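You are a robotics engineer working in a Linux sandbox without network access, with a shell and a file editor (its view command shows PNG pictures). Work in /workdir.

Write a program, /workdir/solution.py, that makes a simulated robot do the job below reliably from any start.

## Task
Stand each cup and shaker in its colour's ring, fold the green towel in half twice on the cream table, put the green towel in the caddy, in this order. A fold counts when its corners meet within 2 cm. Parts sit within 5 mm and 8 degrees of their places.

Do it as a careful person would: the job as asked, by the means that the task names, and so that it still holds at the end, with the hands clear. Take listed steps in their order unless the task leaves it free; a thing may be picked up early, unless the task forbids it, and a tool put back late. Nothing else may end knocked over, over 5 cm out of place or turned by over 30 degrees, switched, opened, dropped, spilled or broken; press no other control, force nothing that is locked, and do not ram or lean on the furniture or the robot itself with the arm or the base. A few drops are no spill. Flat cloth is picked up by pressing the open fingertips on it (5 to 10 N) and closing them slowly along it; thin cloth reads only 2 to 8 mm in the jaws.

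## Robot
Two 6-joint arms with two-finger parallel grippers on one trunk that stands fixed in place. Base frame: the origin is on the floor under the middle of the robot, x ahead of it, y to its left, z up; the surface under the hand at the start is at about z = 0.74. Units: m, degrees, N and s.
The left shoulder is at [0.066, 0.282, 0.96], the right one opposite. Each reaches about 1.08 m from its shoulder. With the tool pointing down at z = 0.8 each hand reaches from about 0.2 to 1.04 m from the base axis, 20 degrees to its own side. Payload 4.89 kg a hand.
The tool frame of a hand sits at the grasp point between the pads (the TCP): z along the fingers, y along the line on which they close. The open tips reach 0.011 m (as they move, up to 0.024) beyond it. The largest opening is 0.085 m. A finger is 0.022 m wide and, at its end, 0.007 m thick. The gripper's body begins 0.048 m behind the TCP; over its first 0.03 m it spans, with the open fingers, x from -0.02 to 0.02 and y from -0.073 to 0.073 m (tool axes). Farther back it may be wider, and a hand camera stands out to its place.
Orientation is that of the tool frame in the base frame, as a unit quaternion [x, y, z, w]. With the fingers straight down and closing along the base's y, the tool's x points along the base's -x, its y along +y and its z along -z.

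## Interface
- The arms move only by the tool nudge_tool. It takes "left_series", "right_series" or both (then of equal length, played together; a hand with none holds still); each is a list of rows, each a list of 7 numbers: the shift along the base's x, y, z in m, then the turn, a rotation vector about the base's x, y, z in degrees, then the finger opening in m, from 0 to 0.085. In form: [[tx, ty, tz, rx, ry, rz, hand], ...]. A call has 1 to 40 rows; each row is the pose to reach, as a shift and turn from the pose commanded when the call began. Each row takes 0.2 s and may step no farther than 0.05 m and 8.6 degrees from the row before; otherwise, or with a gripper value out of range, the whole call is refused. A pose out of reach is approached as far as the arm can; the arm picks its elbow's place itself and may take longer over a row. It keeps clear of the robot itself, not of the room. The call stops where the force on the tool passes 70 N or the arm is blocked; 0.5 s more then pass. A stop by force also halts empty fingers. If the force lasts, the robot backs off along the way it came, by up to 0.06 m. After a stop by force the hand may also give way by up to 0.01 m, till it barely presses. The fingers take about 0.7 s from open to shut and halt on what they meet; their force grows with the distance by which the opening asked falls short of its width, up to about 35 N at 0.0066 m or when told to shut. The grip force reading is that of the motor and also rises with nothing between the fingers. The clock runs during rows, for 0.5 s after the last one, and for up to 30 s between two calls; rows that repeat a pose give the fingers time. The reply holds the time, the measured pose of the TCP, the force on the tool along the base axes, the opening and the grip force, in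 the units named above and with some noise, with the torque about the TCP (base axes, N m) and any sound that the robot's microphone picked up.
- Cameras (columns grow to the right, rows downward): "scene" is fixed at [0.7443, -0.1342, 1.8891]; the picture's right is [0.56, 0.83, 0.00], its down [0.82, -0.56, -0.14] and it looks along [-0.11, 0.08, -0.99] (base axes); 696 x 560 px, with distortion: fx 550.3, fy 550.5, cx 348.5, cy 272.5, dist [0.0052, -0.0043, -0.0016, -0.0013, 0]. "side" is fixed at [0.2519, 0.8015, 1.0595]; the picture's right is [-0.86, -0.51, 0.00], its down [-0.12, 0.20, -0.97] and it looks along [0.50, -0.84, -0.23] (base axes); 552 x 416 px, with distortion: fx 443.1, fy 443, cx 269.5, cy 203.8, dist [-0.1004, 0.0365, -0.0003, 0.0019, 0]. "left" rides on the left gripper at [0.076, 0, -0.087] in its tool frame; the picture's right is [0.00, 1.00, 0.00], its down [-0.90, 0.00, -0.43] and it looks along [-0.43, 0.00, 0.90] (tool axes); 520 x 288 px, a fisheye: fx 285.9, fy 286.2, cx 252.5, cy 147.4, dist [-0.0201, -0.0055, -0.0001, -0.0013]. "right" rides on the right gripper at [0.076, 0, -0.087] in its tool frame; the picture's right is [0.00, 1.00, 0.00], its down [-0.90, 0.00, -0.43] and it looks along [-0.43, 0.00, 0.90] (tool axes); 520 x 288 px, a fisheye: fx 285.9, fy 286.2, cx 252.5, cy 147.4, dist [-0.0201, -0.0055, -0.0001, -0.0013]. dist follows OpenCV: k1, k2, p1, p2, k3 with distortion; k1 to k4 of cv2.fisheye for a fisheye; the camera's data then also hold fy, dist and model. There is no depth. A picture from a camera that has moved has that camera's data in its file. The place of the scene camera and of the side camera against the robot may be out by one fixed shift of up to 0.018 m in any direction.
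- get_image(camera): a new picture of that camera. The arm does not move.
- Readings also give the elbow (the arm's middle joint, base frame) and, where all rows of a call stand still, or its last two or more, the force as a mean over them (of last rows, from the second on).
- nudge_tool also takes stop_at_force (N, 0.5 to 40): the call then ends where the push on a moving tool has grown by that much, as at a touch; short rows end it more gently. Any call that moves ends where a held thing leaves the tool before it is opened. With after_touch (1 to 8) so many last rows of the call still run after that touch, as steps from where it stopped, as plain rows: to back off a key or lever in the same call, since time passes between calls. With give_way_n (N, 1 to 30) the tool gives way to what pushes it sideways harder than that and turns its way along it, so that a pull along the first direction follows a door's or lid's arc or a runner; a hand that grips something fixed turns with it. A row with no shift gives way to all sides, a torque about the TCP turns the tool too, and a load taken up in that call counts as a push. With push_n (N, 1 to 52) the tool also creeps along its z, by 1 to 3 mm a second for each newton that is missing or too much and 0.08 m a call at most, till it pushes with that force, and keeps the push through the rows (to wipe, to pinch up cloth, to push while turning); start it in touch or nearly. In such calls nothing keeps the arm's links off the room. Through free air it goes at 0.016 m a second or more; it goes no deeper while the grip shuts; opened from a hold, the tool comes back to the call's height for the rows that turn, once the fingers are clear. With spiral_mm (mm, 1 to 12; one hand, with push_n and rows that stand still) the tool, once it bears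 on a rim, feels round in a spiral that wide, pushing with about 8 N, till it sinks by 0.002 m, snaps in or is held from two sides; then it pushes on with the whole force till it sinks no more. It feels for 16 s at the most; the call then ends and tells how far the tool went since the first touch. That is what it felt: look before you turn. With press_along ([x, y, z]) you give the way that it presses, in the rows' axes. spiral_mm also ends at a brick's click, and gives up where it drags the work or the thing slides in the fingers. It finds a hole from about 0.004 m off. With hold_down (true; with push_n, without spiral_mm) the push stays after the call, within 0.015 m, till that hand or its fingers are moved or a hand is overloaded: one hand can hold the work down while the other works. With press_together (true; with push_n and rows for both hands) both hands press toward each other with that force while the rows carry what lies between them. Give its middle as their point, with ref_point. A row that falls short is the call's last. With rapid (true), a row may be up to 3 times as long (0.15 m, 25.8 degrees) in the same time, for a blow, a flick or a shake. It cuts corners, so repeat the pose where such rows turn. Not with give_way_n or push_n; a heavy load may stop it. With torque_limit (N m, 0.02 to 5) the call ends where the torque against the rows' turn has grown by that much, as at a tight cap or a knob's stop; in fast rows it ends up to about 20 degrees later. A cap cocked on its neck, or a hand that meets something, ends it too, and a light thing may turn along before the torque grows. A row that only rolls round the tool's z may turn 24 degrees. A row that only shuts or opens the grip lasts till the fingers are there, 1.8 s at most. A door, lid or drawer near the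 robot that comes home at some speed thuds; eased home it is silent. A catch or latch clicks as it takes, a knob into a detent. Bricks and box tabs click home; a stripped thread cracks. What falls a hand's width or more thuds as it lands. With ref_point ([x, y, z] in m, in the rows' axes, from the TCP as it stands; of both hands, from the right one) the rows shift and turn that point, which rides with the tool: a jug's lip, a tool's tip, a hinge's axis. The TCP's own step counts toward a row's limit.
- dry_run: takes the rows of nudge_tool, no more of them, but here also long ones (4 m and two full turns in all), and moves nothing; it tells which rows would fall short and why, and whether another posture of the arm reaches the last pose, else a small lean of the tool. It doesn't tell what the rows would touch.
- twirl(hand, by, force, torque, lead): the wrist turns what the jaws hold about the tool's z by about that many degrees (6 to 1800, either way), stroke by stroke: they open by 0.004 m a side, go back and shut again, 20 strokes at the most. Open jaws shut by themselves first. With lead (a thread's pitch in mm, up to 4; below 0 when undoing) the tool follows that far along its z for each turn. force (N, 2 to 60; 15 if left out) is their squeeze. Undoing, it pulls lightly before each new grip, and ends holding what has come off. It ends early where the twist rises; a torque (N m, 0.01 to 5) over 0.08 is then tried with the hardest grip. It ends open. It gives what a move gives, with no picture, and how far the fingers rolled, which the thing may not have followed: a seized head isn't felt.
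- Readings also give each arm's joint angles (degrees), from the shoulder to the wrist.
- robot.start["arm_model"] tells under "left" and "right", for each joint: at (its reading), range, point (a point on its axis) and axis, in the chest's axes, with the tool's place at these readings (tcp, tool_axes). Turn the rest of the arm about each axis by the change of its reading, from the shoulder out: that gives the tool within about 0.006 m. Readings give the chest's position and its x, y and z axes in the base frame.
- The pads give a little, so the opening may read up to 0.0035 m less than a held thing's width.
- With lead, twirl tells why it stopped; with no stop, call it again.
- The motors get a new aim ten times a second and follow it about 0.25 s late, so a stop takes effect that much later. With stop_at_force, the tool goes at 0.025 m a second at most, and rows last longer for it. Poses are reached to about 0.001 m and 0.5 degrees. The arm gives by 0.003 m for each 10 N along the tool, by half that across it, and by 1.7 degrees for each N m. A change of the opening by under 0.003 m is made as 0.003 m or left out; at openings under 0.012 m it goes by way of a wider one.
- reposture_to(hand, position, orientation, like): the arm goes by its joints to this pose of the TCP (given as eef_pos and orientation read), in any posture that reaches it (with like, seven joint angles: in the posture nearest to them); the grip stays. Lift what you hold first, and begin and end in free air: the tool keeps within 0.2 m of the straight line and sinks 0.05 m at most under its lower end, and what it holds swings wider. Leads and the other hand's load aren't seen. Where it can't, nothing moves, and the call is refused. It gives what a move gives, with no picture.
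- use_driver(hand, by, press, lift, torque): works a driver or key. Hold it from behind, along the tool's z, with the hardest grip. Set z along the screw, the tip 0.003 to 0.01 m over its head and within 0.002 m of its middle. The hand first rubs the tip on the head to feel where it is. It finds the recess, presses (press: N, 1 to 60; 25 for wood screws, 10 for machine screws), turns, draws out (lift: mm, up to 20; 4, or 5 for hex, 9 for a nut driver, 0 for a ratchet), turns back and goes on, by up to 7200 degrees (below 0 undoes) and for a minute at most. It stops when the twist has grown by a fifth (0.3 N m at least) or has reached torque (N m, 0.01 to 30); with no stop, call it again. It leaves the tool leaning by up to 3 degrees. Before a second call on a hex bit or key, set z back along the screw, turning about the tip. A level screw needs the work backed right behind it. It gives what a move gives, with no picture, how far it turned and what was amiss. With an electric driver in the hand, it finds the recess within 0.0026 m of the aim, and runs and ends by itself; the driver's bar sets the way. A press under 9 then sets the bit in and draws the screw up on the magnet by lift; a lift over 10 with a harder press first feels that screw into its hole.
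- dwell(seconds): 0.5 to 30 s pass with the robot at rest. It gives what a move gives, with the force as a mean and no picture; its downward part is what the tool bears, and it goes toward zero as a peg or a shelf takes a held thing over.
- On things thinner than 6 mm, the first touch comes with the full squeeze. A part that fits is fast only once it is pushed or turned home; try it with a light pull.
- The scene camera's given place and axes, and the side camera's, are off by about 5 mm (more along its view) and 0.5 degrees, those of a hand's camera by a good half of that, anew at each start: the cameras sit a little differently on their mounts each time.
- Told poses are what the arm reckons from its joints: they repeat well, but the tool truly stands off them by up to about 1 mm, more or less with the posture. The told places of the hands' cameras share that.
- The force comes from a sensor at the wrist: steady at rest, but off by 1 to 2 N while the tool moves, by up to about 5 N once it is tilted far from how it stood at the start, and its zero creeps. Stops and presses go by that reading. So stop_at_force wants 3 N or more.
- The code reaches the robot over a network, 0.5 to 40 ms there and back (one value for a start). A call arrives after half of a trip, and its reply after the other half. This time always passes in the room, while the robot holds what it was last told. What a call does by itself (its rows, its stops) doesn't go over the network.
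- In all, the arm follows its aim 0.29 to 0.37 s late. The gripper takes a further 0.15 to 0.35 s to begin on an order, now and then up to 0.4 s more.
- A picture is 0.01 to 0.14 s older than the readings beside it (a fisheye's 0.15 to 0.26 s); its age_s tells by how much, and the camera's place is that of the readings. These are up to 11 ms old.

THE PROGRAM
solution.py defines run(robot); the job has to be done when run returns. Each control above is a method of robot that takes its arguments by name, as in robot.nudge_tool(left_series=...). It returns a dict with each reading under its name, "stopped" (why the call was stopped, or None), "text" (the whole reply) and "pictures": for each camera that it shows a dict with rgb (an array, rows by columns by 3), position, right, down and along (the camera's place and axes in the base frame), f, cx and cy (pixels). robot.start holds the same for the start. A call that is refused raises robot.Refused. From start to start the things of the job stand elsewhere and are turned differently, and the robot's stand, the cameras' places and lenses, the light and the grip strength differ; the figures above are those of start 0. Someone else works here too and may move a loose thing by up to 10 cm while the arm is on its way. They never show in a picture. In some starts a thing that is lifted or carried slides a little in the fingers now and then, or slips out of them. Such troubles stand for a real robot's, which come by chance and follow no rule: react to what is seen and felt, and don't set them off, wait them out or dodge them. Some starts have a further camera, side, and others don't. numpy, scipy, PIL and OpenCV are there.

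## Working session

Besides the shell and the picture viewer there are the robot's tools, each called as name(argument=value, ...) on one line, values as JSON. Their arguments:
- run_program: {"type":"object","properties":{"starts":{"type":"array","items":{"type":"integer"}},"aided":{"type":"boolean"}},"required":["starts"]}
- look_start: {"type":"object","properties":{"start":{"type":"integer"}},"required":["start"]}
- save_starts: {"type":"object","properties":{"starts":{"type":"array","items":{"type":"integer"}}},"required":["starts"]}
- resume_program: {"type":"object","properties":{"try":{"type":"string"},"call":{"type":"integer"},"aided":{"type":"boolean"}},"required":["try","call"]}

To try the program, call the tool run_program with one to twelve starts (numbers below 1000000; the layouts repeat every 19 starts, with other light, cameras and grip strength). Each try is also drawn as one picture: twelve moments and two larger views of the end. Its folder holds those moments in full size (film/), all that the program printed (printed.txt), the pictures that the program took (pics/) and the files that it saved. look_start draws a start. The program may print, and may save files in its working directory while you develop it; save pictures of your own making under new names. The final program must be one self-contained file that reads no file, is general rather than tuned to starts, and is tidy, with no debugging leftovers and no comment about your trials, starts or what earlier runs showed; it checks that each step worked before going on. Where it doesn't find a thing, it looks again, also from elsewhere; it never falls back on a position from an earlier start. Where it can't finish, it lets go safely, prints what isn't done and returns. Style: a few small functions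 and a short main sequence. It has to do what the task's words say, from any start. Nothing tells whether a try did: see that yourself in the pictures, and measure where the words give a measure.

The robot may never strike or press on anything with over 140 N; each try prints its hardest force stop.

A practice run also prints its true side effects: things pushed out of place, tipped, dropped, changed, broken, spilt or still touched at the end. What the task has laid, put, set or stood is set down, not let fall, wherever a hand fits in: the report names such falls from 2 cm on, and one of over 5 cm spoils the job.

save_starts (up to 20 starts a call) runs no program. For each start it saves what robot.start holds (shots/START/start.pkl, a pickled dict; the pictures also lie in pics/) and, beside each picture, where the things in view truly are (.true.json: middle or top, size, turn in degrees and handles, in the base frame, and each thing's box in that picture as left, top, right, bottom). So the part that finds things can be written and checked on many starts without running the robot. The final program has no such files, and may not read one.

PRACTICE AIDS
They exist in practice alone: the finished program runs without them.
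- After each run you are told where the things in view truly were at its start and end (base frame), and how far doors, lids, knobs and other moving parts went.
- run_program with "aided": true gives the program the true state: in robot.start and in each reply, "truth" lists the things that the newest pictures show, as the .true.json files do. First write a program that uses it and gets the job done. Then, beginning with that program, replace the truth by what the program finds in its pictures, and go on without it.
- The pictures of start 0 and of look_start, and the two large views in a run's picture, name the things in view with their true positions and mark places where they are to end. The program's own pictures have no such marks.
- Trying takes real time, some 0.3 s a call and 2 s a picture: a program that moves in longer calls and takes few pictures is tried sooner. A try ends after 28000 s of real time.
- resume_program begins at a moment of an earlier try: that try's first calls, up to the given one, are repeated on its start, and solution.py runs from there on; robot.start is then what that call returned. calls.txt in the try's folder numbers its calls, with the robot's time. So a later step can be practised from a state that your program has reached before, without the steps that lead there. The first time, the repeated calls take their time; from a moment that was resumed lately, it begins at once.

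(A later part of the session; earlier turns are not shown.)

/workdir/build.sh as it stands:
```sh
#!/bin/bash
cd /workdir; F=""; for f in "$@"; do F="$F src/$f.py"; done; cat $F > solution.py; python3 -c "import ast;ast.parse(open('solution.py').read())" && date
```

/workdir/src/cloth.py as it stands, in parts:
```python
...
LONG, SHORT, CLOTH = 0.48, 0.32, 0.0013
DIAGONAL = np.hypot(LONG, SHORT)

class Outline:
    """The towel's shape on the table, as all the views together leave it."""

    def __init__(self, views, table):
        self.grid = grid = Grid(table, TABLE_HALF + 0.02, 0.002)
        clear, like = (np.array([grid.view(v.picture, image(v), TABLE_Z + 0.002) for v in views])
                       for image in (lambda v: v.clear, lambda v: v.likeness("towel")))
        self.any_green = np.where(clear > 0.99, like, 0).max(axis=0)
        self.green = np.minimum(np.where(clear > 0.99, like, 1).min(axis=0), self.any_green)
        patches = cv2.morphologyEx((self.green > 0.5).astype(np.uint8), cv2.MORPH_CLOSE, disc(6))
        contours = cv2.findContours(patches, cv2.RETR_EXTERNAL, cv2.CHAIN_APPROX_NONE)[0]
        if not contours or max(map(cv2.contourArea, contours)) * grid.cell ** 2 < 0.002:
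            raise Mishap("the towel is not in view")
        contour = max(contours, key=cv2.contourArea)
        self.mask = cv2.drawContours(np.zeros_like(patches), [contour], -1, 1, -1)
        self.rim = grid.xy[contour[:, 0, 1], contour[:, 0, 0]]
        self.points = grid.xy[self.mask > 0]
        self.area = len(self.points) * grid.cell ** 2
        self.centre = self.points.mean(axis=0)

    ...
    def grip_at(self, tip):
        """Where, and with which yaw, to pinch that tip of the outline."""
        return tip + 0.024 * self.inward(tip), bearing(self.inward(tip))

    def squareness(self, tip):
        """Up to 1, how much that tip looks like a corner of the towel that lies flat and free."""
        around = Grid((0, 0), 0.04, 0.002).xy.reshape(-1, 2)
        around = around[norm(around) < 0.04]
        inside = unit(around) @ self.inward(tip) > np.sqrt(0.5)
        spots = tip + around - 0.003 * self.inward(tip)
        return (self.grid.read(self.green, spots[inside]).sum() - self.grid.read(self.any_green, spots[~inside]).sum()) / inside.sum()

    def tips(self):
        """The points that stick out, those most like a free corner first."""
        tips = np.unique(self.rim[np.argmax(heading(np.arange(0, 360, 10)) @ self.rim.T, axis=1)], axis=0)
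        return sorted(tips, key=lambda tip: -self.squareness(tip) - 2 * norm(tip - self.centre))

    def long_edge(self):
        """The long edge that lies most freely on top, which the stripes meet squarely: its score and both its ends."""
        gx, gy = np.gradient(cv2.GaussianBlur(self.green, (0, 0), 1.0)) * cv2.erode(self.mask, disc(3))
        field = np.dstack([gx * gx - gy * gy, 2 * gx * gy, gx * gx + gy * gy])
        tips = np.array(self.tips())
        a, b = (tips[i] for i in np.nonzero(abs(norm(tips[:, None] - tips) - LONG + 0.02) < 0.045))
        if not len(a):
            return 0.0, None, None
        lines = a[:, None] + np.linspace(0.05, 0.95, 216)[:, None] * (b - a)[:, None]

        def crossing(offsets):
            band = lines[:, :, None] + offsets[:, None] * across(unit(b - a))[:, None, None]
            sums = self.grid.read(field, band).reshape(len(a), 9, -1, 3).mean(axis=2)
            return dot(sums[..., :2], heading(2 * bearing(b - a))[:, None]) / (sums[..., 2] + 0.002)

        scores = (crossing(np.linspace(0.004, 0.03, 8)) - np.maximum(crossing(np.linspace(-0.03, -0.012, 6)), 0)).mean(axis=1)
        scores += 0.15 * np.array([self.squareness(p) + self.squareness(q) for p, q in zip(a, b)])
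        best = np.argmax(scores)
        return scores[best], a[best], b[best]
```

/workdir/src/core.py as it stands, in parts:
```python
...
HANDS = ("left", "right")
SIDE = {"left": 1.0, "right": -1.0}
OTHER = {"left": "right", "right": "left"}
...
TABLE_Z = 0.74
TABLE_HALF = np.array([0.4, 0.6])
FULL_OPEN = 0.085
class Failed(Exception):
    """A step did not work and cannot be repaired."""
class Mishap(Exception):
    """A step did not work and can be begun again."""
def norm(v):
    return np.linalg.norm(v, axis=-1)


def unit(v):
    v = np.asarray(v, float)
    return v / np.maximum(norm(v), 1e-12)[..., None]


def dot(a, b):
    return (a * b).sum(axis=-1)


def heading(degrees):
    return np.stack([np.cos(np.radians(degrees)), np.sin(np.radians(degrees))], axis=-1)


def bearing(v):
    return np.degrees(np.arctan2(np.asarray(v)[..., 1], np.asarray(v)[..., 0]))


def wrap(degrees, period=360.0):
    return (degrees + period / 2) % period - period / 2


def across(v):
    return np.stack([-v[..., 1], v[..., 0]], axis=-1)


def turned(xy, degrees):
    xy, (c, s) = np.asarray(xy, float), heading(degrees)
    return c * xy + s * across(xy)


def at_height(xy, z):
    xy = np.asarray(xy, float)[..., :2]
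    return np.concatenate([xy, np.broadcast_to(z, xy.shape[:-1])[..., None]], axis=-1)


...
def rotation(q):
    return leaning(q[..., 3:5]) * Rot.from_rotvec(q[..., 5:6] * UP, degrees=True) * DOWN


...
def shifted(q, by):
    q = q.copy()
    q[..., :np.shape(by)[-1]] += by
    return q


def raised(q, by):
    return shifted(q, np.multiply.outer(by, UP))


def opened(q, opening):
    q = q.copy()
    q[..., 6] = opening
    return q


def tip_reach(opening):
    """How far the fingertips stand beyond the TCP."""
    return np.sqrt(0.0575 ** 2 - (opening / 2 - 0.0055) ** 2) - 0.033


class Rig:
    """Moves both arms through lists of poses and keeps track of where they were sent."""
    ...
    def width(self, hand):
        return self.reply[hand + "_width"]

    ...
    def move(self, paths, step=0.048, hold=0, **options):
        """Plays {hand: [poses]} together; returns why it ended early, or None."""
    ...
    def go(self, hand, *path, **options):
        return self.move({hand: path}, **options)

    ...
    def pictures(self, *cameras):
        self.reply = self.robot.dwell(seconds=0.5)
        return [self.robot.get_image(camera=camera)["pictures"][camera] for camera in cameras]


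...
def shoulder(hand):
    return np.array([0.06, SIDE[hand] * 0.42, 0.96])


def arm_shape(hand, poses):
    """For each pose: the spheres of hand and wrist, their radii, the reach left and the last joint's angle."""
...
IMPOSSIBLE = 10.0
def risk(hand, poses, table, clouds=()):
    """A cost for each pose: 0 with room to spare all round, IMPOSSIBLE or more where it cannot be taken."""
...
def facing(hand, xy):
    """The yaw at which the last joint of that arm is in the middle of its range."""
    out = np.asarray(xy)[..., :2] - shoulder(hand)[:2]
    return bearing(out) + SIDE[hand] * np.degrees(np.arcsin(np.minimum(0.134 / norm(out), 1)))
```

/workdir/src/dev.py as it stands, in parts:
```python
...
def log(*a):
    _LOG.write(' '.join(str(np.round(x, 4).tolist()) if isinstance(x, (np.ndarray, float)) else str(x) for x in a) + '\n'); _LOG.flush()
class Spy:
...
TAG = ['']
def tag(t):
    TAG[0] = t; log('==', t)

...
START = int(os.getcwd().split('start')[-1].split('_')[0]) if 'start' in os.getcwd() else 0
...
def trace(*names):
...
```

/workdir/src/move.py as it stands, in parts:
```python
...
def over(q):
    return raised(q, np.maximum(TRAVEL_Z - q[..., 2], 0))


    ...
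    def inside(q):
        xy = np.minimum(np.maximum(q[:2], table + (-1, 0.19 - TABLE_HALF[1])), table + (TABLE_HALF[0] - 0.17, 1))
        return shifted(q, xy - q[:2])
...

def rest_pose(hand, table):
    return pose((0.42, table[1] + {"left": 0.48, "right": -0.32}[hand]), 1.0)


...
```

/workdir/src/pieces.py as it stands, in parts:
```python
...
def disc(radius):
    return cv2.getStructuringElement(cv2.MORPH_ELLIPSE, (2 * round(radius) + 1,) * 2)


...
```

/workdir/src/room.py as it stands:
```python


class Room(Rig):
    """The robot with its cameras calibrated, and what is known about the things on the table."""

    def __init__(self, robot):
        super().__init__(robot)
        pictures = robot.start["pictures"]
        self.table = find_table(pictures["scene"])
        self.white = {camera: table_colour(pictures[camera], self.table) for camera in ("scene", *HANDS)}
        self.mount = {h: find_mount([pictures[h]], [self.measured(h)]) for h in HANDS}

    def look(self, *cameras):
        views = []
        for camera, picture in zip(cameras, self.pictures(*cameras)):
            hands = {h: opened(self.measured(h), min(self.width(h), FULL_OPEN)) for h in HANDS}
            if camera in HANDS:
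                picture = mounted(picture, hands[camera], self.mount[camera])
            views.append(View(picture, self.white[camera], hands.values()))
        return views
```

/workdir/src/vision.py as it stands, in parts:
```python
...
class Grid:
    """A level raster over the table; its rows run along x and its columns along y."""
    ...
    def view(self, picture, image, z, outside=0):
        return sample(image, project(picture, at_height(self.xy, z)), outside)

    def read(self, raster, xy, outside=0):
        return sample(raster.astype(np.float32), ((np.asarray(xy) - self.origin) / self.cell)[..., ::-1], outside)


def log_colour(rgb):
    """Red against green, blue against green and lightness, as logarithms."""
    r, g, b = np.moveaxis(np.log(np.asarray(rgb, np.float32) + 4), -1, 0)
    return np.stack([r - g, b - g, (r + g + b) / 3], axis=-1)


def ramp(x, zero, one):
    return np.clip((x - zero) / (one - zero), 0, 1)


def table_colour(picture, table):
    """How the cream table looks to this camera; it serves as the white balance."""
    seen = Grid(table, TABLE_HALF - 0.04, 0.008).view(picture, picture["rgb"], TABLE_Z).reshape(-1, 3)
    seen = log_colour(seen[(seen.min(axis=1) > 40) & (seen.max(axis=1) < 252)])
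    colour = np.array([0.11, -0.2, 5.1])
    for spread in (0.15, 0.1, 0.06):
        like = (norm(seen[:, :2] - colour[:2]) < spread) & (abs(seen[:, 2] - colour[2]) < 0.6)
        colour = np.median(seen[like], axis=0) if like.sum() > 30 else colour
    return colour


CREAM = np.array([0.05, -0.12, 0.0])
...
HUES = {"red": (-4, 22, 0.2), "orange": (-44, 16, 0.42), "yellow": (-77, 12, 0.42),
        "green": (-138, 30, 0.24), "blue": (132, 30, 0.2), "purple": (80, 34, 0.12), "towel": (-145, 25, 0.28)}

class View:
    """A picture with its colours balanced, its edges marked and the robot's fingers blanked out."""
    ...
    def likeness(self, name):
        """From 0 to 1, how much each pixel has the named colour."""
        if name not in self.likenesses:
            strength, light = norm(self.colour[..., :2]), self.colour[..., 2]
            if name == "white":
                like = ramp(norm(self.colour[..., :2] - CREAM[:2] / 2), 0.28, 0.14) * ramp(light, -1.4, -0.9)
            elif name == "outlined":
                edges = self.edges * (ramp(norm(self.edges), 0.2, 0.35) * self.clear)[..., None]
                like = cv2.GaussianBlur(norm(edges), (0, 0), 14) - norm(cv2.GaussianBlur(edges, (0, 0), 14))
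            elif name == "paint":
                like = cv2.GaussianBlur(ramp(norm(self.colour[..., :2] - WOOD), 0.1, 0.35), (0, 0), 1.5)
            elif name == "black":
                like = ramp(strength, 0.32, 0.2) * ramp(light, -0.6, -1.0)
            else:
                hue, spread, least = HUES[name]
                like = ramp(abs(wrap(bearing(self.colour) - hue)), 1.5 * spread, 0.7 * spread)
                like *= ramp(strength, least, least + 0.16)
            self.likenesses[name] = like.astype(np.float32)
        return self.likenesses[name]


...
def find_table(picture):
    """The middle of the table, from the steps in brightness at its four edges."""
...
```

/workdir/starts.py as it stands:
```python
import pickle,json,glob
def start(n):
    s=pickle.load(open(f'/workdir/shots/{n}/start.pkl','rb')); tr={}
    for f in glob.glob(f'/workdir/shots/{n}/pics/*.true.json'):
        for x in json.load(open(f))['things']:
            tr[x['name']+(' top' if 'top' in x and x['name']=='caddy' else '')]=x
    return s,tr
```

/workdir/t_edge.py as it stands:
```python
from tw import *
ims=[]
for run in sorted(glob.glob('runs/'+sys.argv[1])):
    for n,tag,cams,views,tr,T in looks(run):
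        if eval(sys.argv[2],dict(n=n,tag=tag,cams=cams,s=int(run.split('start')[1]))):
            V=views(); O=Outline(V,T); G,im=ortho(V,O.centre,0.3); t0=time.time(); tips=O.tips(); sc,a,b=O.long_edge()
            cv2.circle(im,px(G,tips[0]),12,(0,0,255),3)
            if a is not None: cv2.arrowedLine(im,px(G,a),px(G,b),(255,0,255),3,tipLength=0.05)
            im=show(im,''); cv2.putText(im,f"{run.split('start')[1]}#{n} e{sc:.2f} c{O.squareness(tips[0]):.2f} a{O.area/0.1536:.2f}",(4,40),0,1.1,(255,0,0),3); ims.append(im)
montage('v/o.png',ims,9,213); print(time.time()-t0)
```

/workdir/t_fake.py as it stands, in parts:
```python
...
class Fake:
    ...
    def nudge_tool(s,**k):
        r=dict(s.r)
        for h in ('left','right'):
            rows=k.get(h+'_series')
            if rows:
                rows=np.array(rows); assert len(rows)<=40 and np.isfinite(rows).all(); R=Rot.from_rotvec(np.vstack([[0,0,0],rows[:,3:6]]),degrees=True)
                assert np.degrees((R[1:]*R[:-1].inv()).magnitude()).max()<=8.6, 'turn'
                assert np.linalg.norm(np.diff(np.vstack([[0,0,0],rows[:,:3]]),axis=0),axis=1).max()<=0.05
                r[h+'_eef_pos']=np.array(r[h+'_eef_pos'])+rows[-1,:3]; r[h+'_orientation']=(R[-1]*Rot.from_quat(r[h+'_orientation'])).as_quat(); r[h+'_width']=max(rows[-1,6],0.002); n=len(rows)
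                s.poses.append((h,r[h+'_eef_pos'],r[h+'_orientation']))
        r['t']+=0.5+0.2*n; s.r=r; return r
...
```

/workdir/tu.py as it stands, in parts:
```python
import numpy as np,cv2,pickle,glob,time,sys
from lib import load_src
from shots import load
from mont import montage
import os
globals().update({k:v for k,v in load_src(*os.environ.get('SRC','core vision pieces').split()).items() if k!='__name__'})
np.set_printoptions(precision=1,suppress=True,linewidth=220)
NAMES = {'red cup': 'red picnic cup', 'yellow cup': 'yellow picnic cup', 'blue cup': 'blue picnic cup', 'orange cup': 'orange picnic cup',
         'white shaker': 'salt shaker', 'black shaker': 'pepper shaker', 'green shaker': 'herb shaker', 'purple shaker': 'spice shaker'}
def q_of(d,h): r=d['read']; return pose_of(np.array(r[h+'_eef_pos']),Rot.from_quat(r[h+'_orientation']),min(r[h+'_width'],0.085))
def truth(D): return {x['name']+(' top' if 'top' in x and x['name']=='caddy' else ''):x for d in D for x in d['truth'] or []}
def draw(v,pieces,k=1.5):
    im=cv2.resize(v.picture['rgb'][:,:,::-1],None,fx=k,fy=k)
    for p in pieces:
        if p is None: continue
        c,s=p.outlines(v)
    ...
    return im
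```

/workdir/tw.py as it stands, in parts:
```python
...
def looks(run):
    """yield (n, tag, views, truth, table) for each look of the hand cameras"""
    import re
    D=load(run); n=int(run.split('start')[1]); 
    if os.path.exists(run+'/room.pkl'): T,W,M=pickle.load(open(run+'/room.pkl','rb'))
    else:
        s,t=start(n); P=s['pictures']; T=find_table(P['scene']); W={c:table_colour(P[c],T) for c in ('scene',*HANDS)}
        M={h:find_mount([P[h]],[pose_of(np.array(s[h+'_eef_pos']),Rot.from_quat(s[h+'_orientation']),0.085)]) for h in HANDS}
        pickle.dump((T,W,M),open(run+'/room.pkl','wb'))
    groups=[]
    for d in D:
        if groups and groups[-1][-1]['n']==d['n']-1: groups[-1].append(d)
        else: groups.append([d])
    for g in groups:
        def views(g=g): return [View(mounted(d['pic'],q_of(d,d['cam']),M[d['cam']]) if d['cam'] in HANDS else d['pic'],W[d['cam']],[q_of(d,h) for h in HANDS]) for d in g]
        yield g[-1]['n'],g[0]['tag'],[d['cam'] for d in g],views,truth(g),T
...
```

View /workdir/v/o.png

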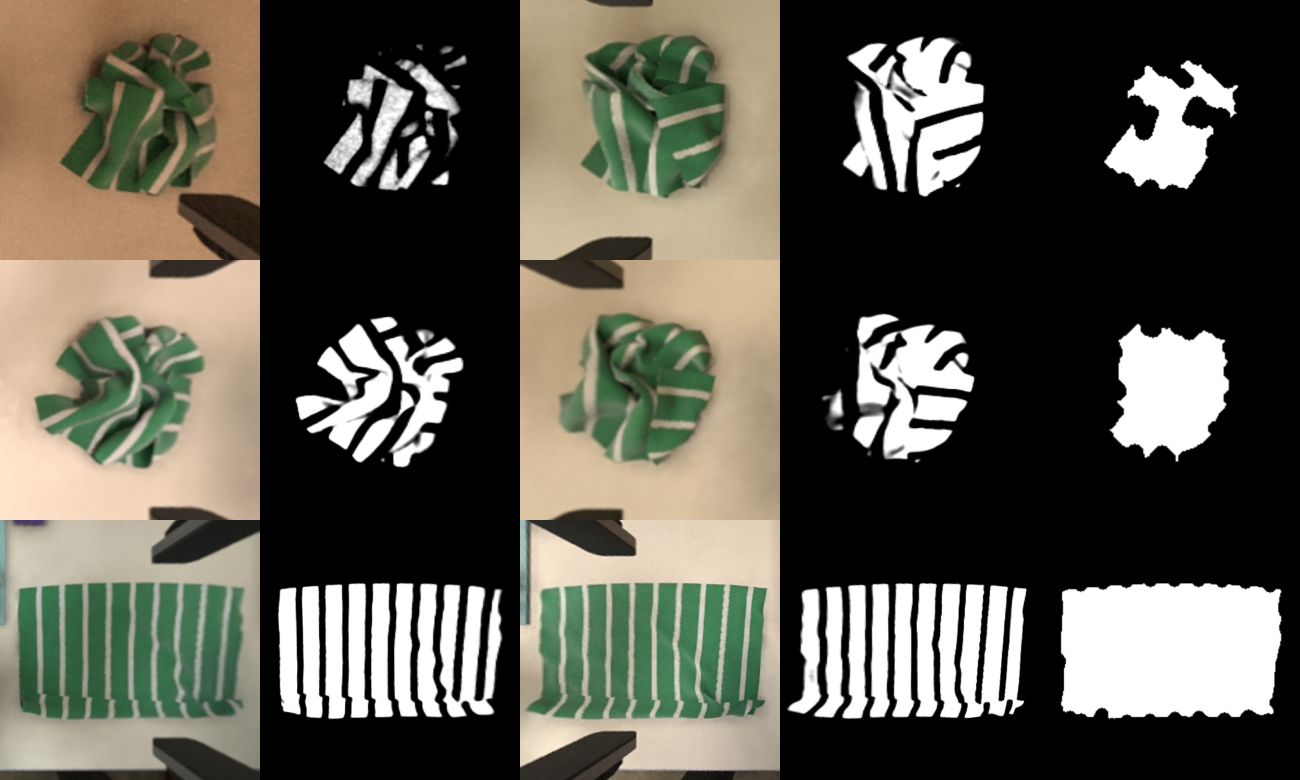

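```bash
cd /workdir; python3 - <<'E'
s=open('src/vision.py').read()
a=s.index('def table_colour'); b=s.index('CREAM =')
s=s[:a]+'''def table_colours(pictures, table):
    """How the bare cream table looks to each camera; it serves as the white balance."""
    grid = Grid(table, TABLE_HALF - 0.03, 0.008)

    def usual(camera, where):
        rgb = grid.view(pictures[camera], pictures[camera]["rgb"], TABLE_Z)
        seen = log_colour(rgb[where & (rgb.min(axis=-1) > 45) & (rgb.max(axis=-1) < 254)])
        if len(seen) < 20:
            return np.array([0.11, -0.2, 5.4])
        few = seen[::len(seen) // 300 + 1]
        alike = norm((few[:, None] - few) * (1, 1, 0.15)) < 0.05
        return np.median(few[alike[np.argmax(alike.sum(axis=1))]], axis=0)

    above = log_colour(grid.view(pictures["scene"], pictures["scene"]["rgb"], TABLE_Z))
    bare = ndimage.binary_erosion(norm((above - usual("scene", True)) * (1, 1, 0.15)) < 0.12, iterations=2)
    return {camera: usual(camera, bare) for camera in ("scene", *HANDS)}


'''+s[b:]
s=s.replace(''', "towel": (-145, 25, 0.28)}''','}')
s=s.replace('''            elif name == "black":''','''            elif name == "towel":
                greener, bluer = (dot(self.colour[..., :2] - CREAM[:2], heading(a)) for a in (-158, 112))
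                like = ramp(greener, 0.1, 0.3) * ramp(bluer, 0.13, 0.08) * ramp(bluer, -0.3, -0.2)
            elif name == "black":''')
open('src/vision.py','w').write(s)
s=open('src/room.py').read()
s=s.replace('''{camera: table_colour(pictures[camera], self.table) for camera in ("scene", *HANDS)}''','table_colours(pictures, self.table)')
open('src/room.py','w').write(s)
s=open('tw.py').read()
s=s.replace("{c:table_colour(P[c],T) for c in ('scene',*HANDS)}","table_colours(P,T)")
open('tw.py','w').write(s)
s=open('src/cloth.py').read()
a=s.index('        clear, like ='); b=s.index('        contours =')
s=s[:a]+'''        clear, like = (np.array([grid.view(v.picture, image(v), TABLE_Z + 0.002) for v in views])
                       for image in (lambda v: v.clear, lambda v: v.likeness("towel")))
        hidden = clear < 0.99
        nearest = np.argmin([norm(grid.xy - v.picture["position"][:2]) for v in views] + 9 * hidden, axis=0)
        self.green = np.take_along_axis(like * ~hidden, nearest[None], axis=0)[0]
        patches = filled(self.green > 0.5)
        for green, unknown in zip(like, hidden):
            patches &= cv2.dilate(filled((green > 0.3) | unknown), disc(2))
'''+s[b:]
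s=s.replace('''class Outline:''','''def filled(green):
    return cv2.morphologyEx(green.astype(np.uint8), cv2.MORPH_CLOSE, disc(6))


class Outline:''')
s=s.replace('''        return (self.grid.read(self.green, spots[inside]).sum() - self.grid.read(self.any_green, spots[~inside]).sum()) / inside.sum()''','''        return np.where(inside, self.grid.read(self.green, spots), -self.grid.read(self.mask, spots)).sum() / inside.sum()''')
s=s.replace("abs(norm(tips[:, None] - tips) - LONG + 0.02) < 0.045","abs(norm(tips[:, None] - tips) - LONG + 0.03) < 0.06")
s=s.replace("        scores += 0.15 * np.array([self.squareness(p) + self.squareness(q) for p, q in zip(a, b)])","        scores += 0.15 * np.array([self.squareness(p) + self.squareness(q) for p, q in zip(a, b)]) - abs(norm(b - a) - LONG)")
open('src/cloth.py','w').write(s)
E
rm runs/012*/room.pkl; python3 - <<'E'
from tu import *
from starts import start
o=[]
for n in range(39):
    s,t=start(n); T=find_table(s['pictures']['scene']); W=table_colours(s['pictures'],T)
    for c in W:
        v=View(s['pictures'][c],W[c]); k=v.colour[(v.likeness('green')>0.3)&(norm(v.colour[...,:2])>0.45)]
        if len(k)>300: o.append((n,c[0],int(np.median(bearing(k))),round(float(np.median(norm(k[:,:2]))),2)))
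print(len(o),[x for x in o if abs(x[2]+145)>5 or abs(x[3]-0.63)>0.13])
E
python3 t_edge.py '012*' "tag.endswith('take_ear/look_at_towel') or tag.startswith('T flat') or (tag.endswith('find_towel/look_at_towel') and n<9)"
```

```text
117 [(19, 'l', -151, 0.68)]
0.41626501083374023
```

View /workdir/v/o.png

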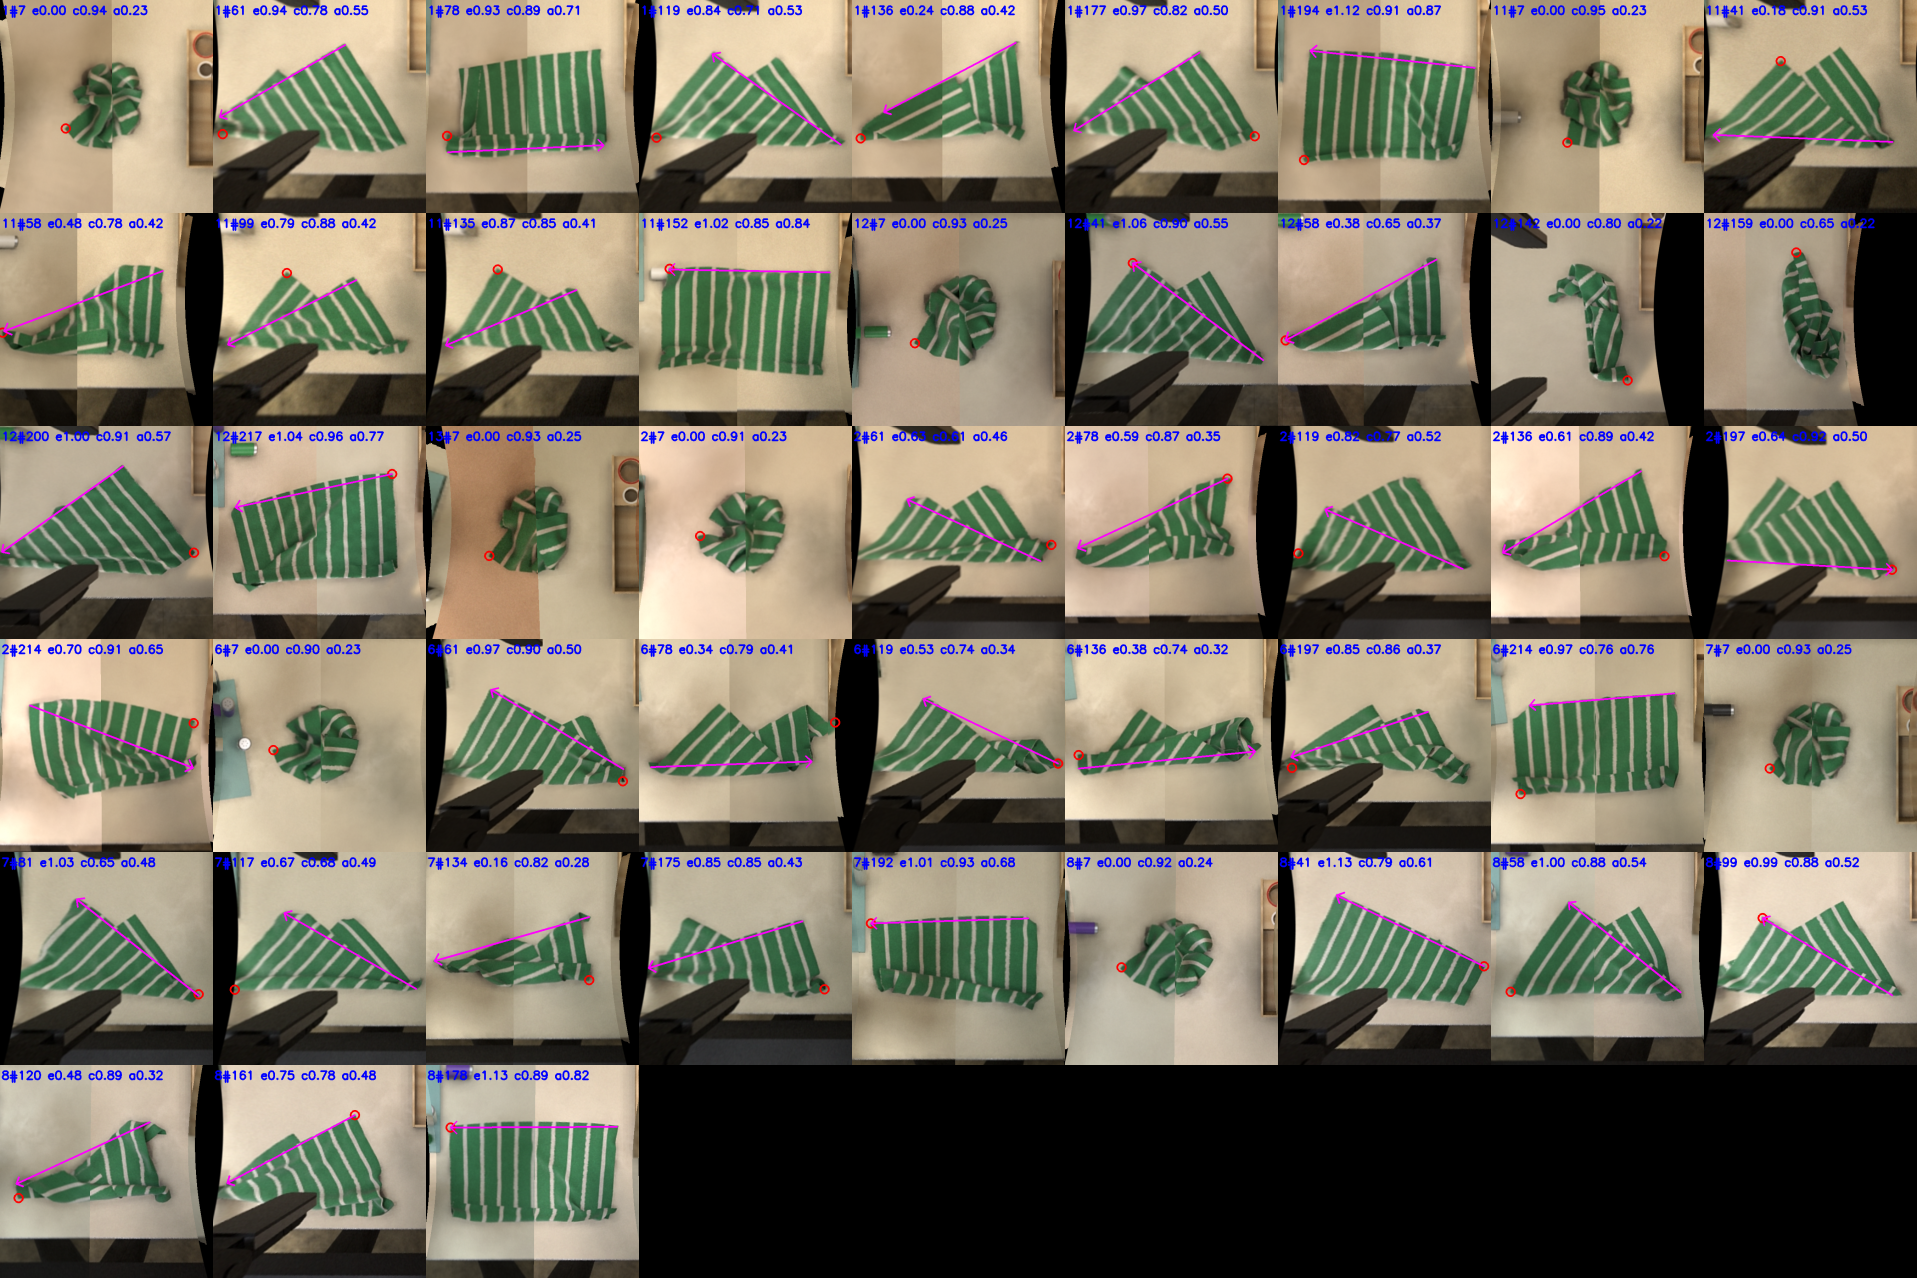

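```bash
cd /workdir; cat > src/towel.py <<'E'


# ---------------------------------------------------------------- handling the towel

@dataclass
class Pinch:
    """Where the pads meet on the cloth; with a bias of 1 or -1 only the finger on that side of the yaw moves."""
    xy: np.ndarray
    yaw: float
    bias: float = 0.0
    opening: float = 0.062
    layers: int = 1

    def pose(self, height, width):
        xy = self.xy + self.bias * width / 2 * across(heading(self.yaw))
        return pose(xy, TABLE_Z + self.layers * CLOTH + tip_reach(width) + height, self.yaw, width)

    def suited(self, hand, turn=0.0):
        """The same pinch with the wrist turned so that it has room for that turn to come."""
        middle = facing(hand, self.xy)
        half_turns = np.round((middle - turn / 2 - self.yaw) / 180)
        return replace(self, yaw=self.yaw + 180 * half_turns, bias=self.bias * (-1) ** half_turns)


def reaching(hand, q):
    """The pose with as much more lean toward the shoulder as the arm needs to get there."""
    poses = np.tile(q, (14, 1))
    poses[:, 3:5] += np.arange(0, 70, 5)[:, None] * unit(shoulder(hand)[:2] - q[:2])
    return poses[np.argmax(np.minimum(arm_shape(hand, poses)[2], 0.025))]


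def in_range(hand, xy, yaw):
    middle = facing(hand, xy)
    return middle + np.clip(wrap(yaw - middle), -155, 155)


def holding(room):
    return [h for h in HANDS if room.at[h][6] == 0 and room.width(h) > 0.0005]


def pinch(room, pinches):
    """Presses the open fingertips on the towel and closes them, for each of {hand: Pinch}."""
    room.move({h: [opened(over(room.at[h]), p.opening), p.pose(0.1, p.opening)] for h, p in pinches.items()})
    for press in (0.0015, 0.0025, 0.003):
        room.move({h: [p.pose(0.02, p.opening), p.pose(0.008, p.opening)] for h, p in pinches.items()})
        room.move({h: [p.pose(-press, p.opening)] for h, p in pinches.items()}, step=0.005)
        room.move({h: [p.pose(-press, w) for w in np.linspace(p.opening, 0, 4)[1:]] for h, p in pinches.items()})
        room.move({h: [p.pose(0.012, 0)] for h, p in pinches.items()}, step=0.02)
        pinches = {h: replace(p, opening=min(p.opening + 0.01, FULL_OPEN)) for h, p in pinches.items() if h not in holding(room)}
        if not pinches:
            return
    raise Mishap("the towel was not caught")


def carry(room, *stages, **options):
    """Moves through the stages, each {hand: pose}, and checks that the towel stays in the fingers."""
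    held = holding(room)
    for stage in stages:
        for _ in range(2):
            stop = room.move({h: [reaching(h, q)] for h, q in stage.items()}, **options)
            if holding(room) != held:
                raise Mishap("the towel slipped")
            if "left the tool" not in (stop or ""):
                break


def release(room, hands):
    """Sets down what these hands hold of the towel and draws them back along the fingers."""
    room.move({h: [pose(room.at[h], min(room.at[h][2], 0.775), room.at[h][5], 0, room.at[h][3:5])] for h in hands})
    room.grip(hands, 0.02)
    room.move({h: [shifted(room.at[h], rotation(room.at[h]).apply([0, 0, -0.05])), raised(room.at[h], 0.12)] for h in hands})


def unpinch(room, pinches):
    """Undoes the pinches where the hands are now: the fingertips press on the cloth and open along it."""
    pinches = {h: replace(p, xy=room.at[h][:2], yaw=room.at[h][5]) for h, p in pinches.items()}
    room.move({h: [p.pose(-0.001, 0)] for h, p in pinches.items()}, step=0.005)
    room.move({h: [p.pose(-0.001, w) for w in np.linspace(0, p.opening, 6)[1:]] for h, p in pinches.items()})
    room.move({h: [p.pose(0.12, p.opening)] for h, p in pinches.items()})


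def watch_pose(hand, xy):
    return reaching(hand, pose((xy[0], xy[1] + SIDE[hand] * 0.17), 1.06, -90 * SIDE[hand]))


def look_at_towel(room, xy, hands=HANDS):
    room.move({h: [watch_pose(h, xy)] for h in hands})
    return Outline(room.look(*hands), room.table)


def find_towel(room):
    room.move({h: [over(room.at[h]), rest_pose(h, room.table)] for h in HANDS})
    return look_at_towel(room, Outline(room.look("scene"), room.table).centre)


def work_spot(room):
    """The middle of the free part of the table."""
    return room.table + (-0.15, 0.05)


def pinch_a_tip(room, outline):
    """Pinches the likeliest corner that a hand can get at."""
    for tip in outline.tips():
        xy, yaw = outline.grip_at(tip)
        for hand in sorted(HANDS, key=lambda h: norm(shoulder(h)[:2] - xy)):
            grip = Pinch(xy, in_range(hand, xy, yaw))
            if risk(hand, grip.pose(0.01, grip.opening)[None], room.table)[0] < 1:
                room.go(OTHER[hand], rest_pose(OTHER[hand], room.table))
                pinch(room, {hand: grip})
                return hand
    raise Failed("the towel is out of reach")


def take_tail(room, hand):
    """Hangs the towel from this hand, trails it over the table and pinches its far tip with the other."""
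    side, other = SIDE[hand], OTHER[hand]
    x, y = room.table[0] - 0.22, room.table[1] + 0.045 + 0.03 * side

    def stage(along, z):
        return {hand: pose((x, y + side * along), z, -90 * side, 0)}

    room.go(other, pose((x, y - side * 0.4), 1.0, 90 * side))
    q = room.at[hand]
    carry(room, {hand: pose(q, 1.0, q[5], 0)}, stage(0.0, 1.2), stage(-0.16, 1.35))
    carry(room, stage(-0.08, 1.27), stage(0.2, 0.98), stage(0.36, 0.86), step=0.04)
    outline = look_at_towel(room, (x, y), [other])
    xy, yaw = outline.grip_at(outline.rim[np.argmax(norm(outline.rim - room.at[hand][:2]))])
    pinch(room, {other: Pinch(xy, in_range(other, xy, yaw))})


def between(room):
    return room.at["left"][:2] - room.at["right"][:2]


def pair(room, centre, z, way=180.0, span=None, lean=0.0):
    """Both hands about that centre, in a line across the way, turned with that line and leaning that way."""
    turn = wrap(way + 90 - bearing(between(room)), 180)
    half = turned(unit(between(room)), turn) * (span or norm(between(room))) / 2
    return {h: pose(centre + SIDE[h] * half, z, room.at[h][5] + turn, 0, lean * heading(way)) for h in HANDS}


def stretch(room):
    """Draws the hands apart until the towel is taut; tells how far apart they are then."""
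    centre = work_spot(room) - (0.05, 0)
    carry(room, pair(room, centre, 0.87, span=norm(between(room)) - 0.02))
    carry(room, pair(room, centre, 0.87, span=DIAGONAL), stop_at_force=4)
    span = norm(between(room))
    carry(room, pair(room, centre, 0.87, span=span - 0.015))
    return span


def shake(room, way):
    held = {h: room.at[h] for h in holding(room)}
    room.move({h: [shifted(q, by * heading(way)) for by in (0.06, -0.06, 0.06, -0.06, 0.06, -0.06, 0)] for h, q in held.items()},
              step=0.13, hold=3, rapid=True)
    if holding(room) != list(held):
        raise Mishap("the towel slipped")


def lay(room, depth, centre, way=180.0, lean=0.0, shaken=False):
    """Hangs the towel between the hands and trails it that way onto the table, about that centre."""
    def stage(back, z, lean=0.0):
        return pair(room, centre + (depth / 2 - back) * heading(way), z, way, lean=lean)

    top = TABLE_Z + depth + 0.05
    carry(room, {h: raised(room.at[h], max(top - 0.08 - room.at[h][2], 0)) for h in HANDS}, stage(depth + 0.1, top))
    if shaken:
        shake(room, way)
    carry(room, stage(depth - 0.02, top - 0.06), stage(0.07, 0.82, lean), stage(0, 0.775, lean), step=0.035)


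def lay_by_diagonal(room, hand):
    """From any hold on the towel, gets two opposite corners and lays it down doubled between them."""
    for _ in range(3):
        take_tail(room, hand)
        if stretch(room) > DIAGONAL - 0.07:
            break
        release(room, [hand])
        hand = OTHER[hand]
    else:
        return release(room, [hand])
    lay(room, 0.27, work_spot(room), shaken=True)
    release(room, HANDS)


def share_out(grips):
    """Gives two pinches to the hands so that the arms do not cross, with the wrists ready to turn them abreast."""
    right, left = sorted(grips, key=lambda grip: grip.xy[1])
    turn = 90 - bearing(left.xy - right.xy)
    return {"left": left.suited("left", turn), "right": right.suited("right", turn)}
E
cat > src/exp7.py <<'E'
trace('pinch', 'find_towel', 'look_at_towel', 'pinch_a_tip', 'take_tail', 'stretch', 'lay', 'lay_by_diagonal', 'release', 'unpinch', 'shake')
def tc(room): return np.array(room.robot.truth['green towel']['own_corners'])[:, :2]
def offrect(c):
    ideal = np.array([(-0.24, -0.16), (0.24, -0.16), (0.24, 0.16), (-0.24, 0.16)]); c = c - c.mean(0)
    u, _, v = np.linalg.svd(ideal.T @ c); return norm(ideal @ u @ v - c)
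def relay(room, a, b, style, same):
    along = unit(b - a); into = across(along); gs = []
    for p, d in ((a, along), (b, -along)):
        if style in 'AB':
            g = Pinch(p + d * (0.07 if style == 'A' else 0.04) + 0.013 * into, bearing(into), -np.sign(across(into) @ d), 0.06 if style == 'A' else 0.055)
        else: g = Pinch(p + unit(d + into) * (0.015 if style == 'C' else 0.026), bearing(d + into), 0, 0.05 if style == 'C' else 0.062)
        gs.append(g)
    gs = share_out(gs); pinch(room, gs)
    way = (180 if into[0] > 0 else 0) if same else (0 if into[0] > 0 else 180)
    if same is None: way = 180
    lay(room, SHORT - 0.015, work_spot(room) + (0.1 * (way == 0), 0), way, shaken=START % 2 == 0)
    unpinch(room, gs) if style in 'AB' else release(room, HANDS)
    return work_spot(room) + (0.1 * (way == 0), 0)
def drape(room, a, b, depth, layers, way):
    u = unit(b - a); gs = [Pinch(p + 0.018 * d, bearing(d), 0, 0.06, layers) for p, d in ((a, u), (b, -u))]
    if layers == 1:
        gs = sorted(gs, key=lambda g: -g.xy[0]); gs = {'right': replace(gs[0], yaw=wrap(gs[0].yaw, 180)), 'left': replace(gs[1], yaw=wrap(gs[1].yaw, 180))}
    else: gs = dict(zip(('right', 'left'), sorted(gs, key=lambda g: g.xy[1])))
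    pinch(room, gs); log('WIDTHS', room.width('left'), room.width('right'))
    lay(room, depth, work_spot(room), way, 45); release(room, HANDS); look_at_towel(room, work_spot(room))
def folds(room):
    c = tc(room); tag('T fold1')
    drape(room, (c[0] + c[1]) / 2, (c[2] + c[3]) / 2, 0.24, 1, 225); c = tc(room)
    log('FOLD1', c[0] - c[1], c[3] - c[2])
    tag('T fold2'); mid = c.mean(0); back = across(unit(c[0] + c[1] - c[2] - c[3])); back *= -np.sign(back[0])
    drape(room, mid, mid + 0.236 * back, 0.16, 2, 180); c = tc(room); log('FOLD2', c - c.mean(0))
    tag('T stow'); o = Outline(room.look(*HANDS), room.table); C = np.array(room.robot.truth['cream table']['top'][:2]) + (0.003, -0.39)
    room.go('left', rest_pose('left', room.table))
    if START % 4 < 2: xy, way, depth = np.array([o.points[:, 0].min() + 0.022, o.centre[1]]), 180, 0.16
    else:
        sgn = -np.sign(c.mean(0)[1] - o.centre[1]); xy, way, depth = np.array([o.centre[0], o.centre[1] + sgn * 0.098]), 90 * sgn, 0.24
    g = Pinch(xy, way + 90, 0, 0.06, 4).suited('right'); pinch(room, {'right': g}); log('WIDTHS', room.width('right'))
    def st(back, z, lean=0): return {'right': pose(C + (depth / 2 - 0.012 - back) * heading(way), z, g.yaw, 0, lean * heading(way))}
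    top = 0.776 + depth + 0.03; L = 30 * (way != -90)
    carry(room, {'right': raised(room.at['right'], top - 0.776)}, st(depth + 0.01, top), st(depth - 0.02, top - 0.05), st(0.06, 0.835, L), st(0, 0.795, L), step=0.03)
    room.grip(['right'], 0.02); room.go('right', shifted(room.at['right'], rotation(room.at['right']).apply([0, 0, -0.05])), over(room.at['right']), pose(C + (-0.1, 0.03), 1.0))
    room.look('right'); c = tc(room); log('STOW', c - c.mean(0))
def run(robot):
    room = Room(Spy(robot)); tr = room.robot.truth; spot = None; k = 0; diagonals = 0
    while room.reply['t'] < 330:
        try:
            TAG[0] = 'T'
            if holding(room): lay_by_diagonal(room, holding(room)[0]); spot = work_spot(room)
            o = find_towel(room) if spot is None else look_at_towel(room, spot)
            score, a, b = o.long_edge(); off = offrect(tc(room)); log('STATE area %.2f edge %.2f off' % (o.area / 0.1536, score), np.round(off * 1e3))
            if k >= 2 and off.max() < 0.012: folds(room); return
            if score < 0.6: lay_by_diagonal(room, pinch_a_tip(room, o)); spot = work_spot(room)
            elif o.area < 0.62 * 0.1536: tag('T D'); spot = relay(room, a, b, 'D', None)
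            else:
                style, same = 'ABC'[(START + k) % 3], (START // 2 + k // 2) % 2 == 0; k += 1
                tag('T %s%s' % (style, 'same' if same else 'flip')); spot = relay(room, a, b, style, same)
        except Mishap as e:
            log('MISHAP', e); spot = None
            if len(holding(room)) == 2: release(room, ['right'])
            for h in HANDS:
                if h not in holding(room): room.go(h, opened(over(room.at[h]), 0.06))
E
python3 - <<'E'
s=open('/workdir/t_fake.py').read()
s=s.replace("assert np.linalg.norm(np.diff(np.vstack([[0,0,0],rows[:,:3]]),axis=0),axis=1).max()<=0.05","assert np.linalg.norm(np.diff(np.vstack([[0,0,0],rows[:,:3]]),axis=0),axis=1).max()<=(0.15 if k.get('rapid') else 0.05)")
open('/workdir/t_fake.py','w').write(s)
E
./build.sh core vision pieces move room cloth towel dev exp7; cat > /tmp/hook.py <<'E'
Room.look=lambda s,*c:[View(s.robot.start['pictures']['scene'],s.white['scene'])]
_play=Rig.play
def play(s,hands,rows,options):
    for i,h in enumerate(hands):
        r=risk(h,rows[:,i],s.table); c,rad,reach,roll=arm_shape(h,rows[:,i]); x,y,z=np.moveaxis(c-at_height(s.table,TABLE_Z),-1,0); wall=(np.minimum(0.4-x,y+0.6)-rad).min()
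        if wall<0.02 or reach.min()<0.004 or roll.max()>165: print(TAG[0],h,'wall %.3f reach %.3f roll %.0f'%(wall,reach.min(),roll.max()),np.round(rows[-1,i],2))
    return _play(s,hands,rows,options)
Rig.play=play
def run(robot):
    room=Room(Spy(robot)); S=work_spot(room)
    for h in HANDS:
        pinch(room,{h:Pinch(S,-90*SIDE[h])}); take_tail(room,h); room.move({k:[pose(S+(0,SIDE[k]*0.2),0.8,-90*SIDE[k],0)] for k in HANDS}); stretch(room); lay(room,0.27,S,shaken=True); release(room,HANDS); look_at_towel(room,S)
    for st in 'AC':
        for same in (0,1): look_at_towel(room,relay(room,S+(0.16,-0.24),S+(0.16,0.24),st,same))
    look_at_towel(room,relay(room,S+(0.13,-0.1),S+(-0.13,0.28),'D',None))
    global tc
    r=np.array([(-0.16,-0.24),(-0.16,0.24),(0.16,0.24),(0.16,-0.24)])+S; f=S+np.array([turned(p,45) for p in [(0.12,0.16),(0.12,0.16),(0.12,-0.16),(0.12,-0.16)]])
    seq=[r,f,f,f]; tc=lambda room: seq.pop(0)
    folds(room); print('ok')
E
for n in 13 7; do python3 t_fake.py $n "$(cat /tmp/hook.py)"; done
```

```text
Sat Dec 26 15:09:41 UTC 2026
/lay/shake left wall 0.195 reach -0.016 roll 80 [  0.82   0.14   1.06   0.     0.   -90.     0.  ]
/take_tail/pinch left wall 0.196 reach -0.074 roll 104 [ 8.6000e-01 -1.6000e-01  8.6000e-01  0.0000e+00  0.0000e+00 -1.3225e+02
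  6.0000e-02]
/take_tail/pinch left wall 0.196 reach -0.069 roll 104 [ 8.6000e-01 -1.6000e-01  7.7000e-01  0.0000e+00  0.0000e+00 -1.3225e+02
  6.0000e-02]
/take_tail/pinch left wall 0.196 reach -0.064 roll 104 [ 8.6000e-01 -1.6000e-01  7.6000e-01  0.0000e+00  0.0000e+00 -1.3225e+02
  6.0000e-02]
/take_tail/pinch left wall 0.196 reach -0.064 roll 104 [   0.86   -0.16    0.76    0.      0.   -132.25    0.  ]
/take_tail/pinch left wall 0.196 reach -0.065 roll 104 [   0.86   -0.16    0.78    0.      0.   -132.25    0.  ]
 left wall 0.236 reach -0.021 roll 99 [ 5.9e-01  6.0e-02  8.0e-01  0.0e+00  0.0e+00 -9.0e+01  0.0e+00]
/lay/shake left wall 0.195 reach -0.016 roll 80 [  0.82   0.14   1.06   0.     0.   -90.     0.  ]
ok
T stow right wall -0.008 reach 0.314 roll 15 [ 0.59 -0.43  0.84  0.    0.    0.    0.  ]
T stow right wall -0.053 reach 0.389 roll 22 [ 0.59 -0.49  0.8   0.    0.    0.    0.  ]
T stow right wall -0.053 reach 0.391 roll 22 [ 0.59 -0.49  0.8   0.    0.    0.    0.02]
T stow right wall -0.053 reach 0.358 roll 22 [ 0.49 -0.35  1.    0.    0.    0.    0.08]
ok
```

```bash
cd /workdir; python3 - <<'E'
s=open('src/towel.py').read()
a=s.index('def reaching'); b=s.index('def in_range')
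s=s[:a]+s[b:]
s=s.replace("reaching(h, q)","eased(h, q, room.table)").replace("def watch_pose(hand, xy):\n    return reaching(hand, pose((xy[0], xy[1] + SIDE[hand] * 0.17), 1.06, -90 * SIDE[hand]))\n\n\n","")
s=s.replace("room.move({h: [watch_pose(h, xy)] for h in hands})","room.move({h: [eased(h, pose(xy + np.array([0, SIDE[h] * 0.17]), 1.06, -90 * SIDE[h]), room.table)] for h in hands})")
s=s.replace("for by in (0.06, -0.06, 0.06, -0.06, 0.06, -0.06, 0)","for by in (0.12, 0) * 3")
s=s.replace("room.go(other, pose((x, y - side * 0.4), 1.0, 90 * side))","room.go(other, eased(other, pose((x, y - side * 0.4), 1.0, 90 * side), room.table))")
open('src/towel.py','w').write(s)
s=open('src/move.py').read()
s=s.replace('''def rest_pose''','''LEANS = np.array([(0, 0)] + [tilt * heading(a) for tilt in range(5, 70, 5) for a in range(0, 360, 15)])


def eased(hand, q, table, clouds=()):
    """The pose with as much more lean as the arm needs to reach it and to keep off the walls."""
    poses = np.tile(q, (len(LEANS), 1))
    poses[:, 3:5] += LEANS
    return poses[np.argmin(risk(hand, poses, table, clouds) + 0.012 * norm(LEANS) + IMPOSSIBLE * (norm(poses[:, 3:5]) > 66))]


def rest_pose''')
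open('src/move.py','w').write(s)
s=open('src/exp7.py').read()
s=s.replace("drape(room, mid, mid + 0.236 * back, 0.16, 2, 180)","drape(room, mid, mid + 0.236 * back, 0.16, 2, 135)")
a=s.index("    if START % 4 < 2:"); b=s.index("    carry(room, {'right': raised(room.at['right'], top")
s=s[:a]+'''    side, way, depth = (135, 180, 0.16) if START % 4 < 2 else (225, 90, 0.24)
    xy = o.centre + heading(side) * (((o.points - o.centre) @ heading(side)).max() - 0.022); turn = way - side
    g = Pinch(xy, side + 90, 0, 0.06, 4).suited('right', turn); pinch(room, {'right': g}); log('WIDTHS', room.width('right'))
    def st(back, z, lean=0): return {'right': pose(C + (depth / 2 - 0.012 - back) * heading(way), z, g.yaw + turn, 0, lean * heading(way))}
    top = 0.776 + depth + 0.03; L = 30
'''+s[b:]
s=s.replace("over(room.at['right']), pose(C + (-0.1, 0.03), 1.0))","over(room.at['right']), pose(C + (0, 0.2), 1.0, room.at['right'][5]), eased('right', pose(C + (-0.1, 0.03), 1.0), room.table))")
open('src/exp7.py','w').write(s)
E
./build.sh core vision pieces move room cloth towel dev exp7;  for n in 13 7 2 11; do python3 t_fake.py $n "$(cat /tmp/hook.py)" | grep -v -E "take_tail/pinch|^ " ; done
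```

```text
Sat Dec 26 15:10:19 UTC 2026
ok
ok
ok
ok
```

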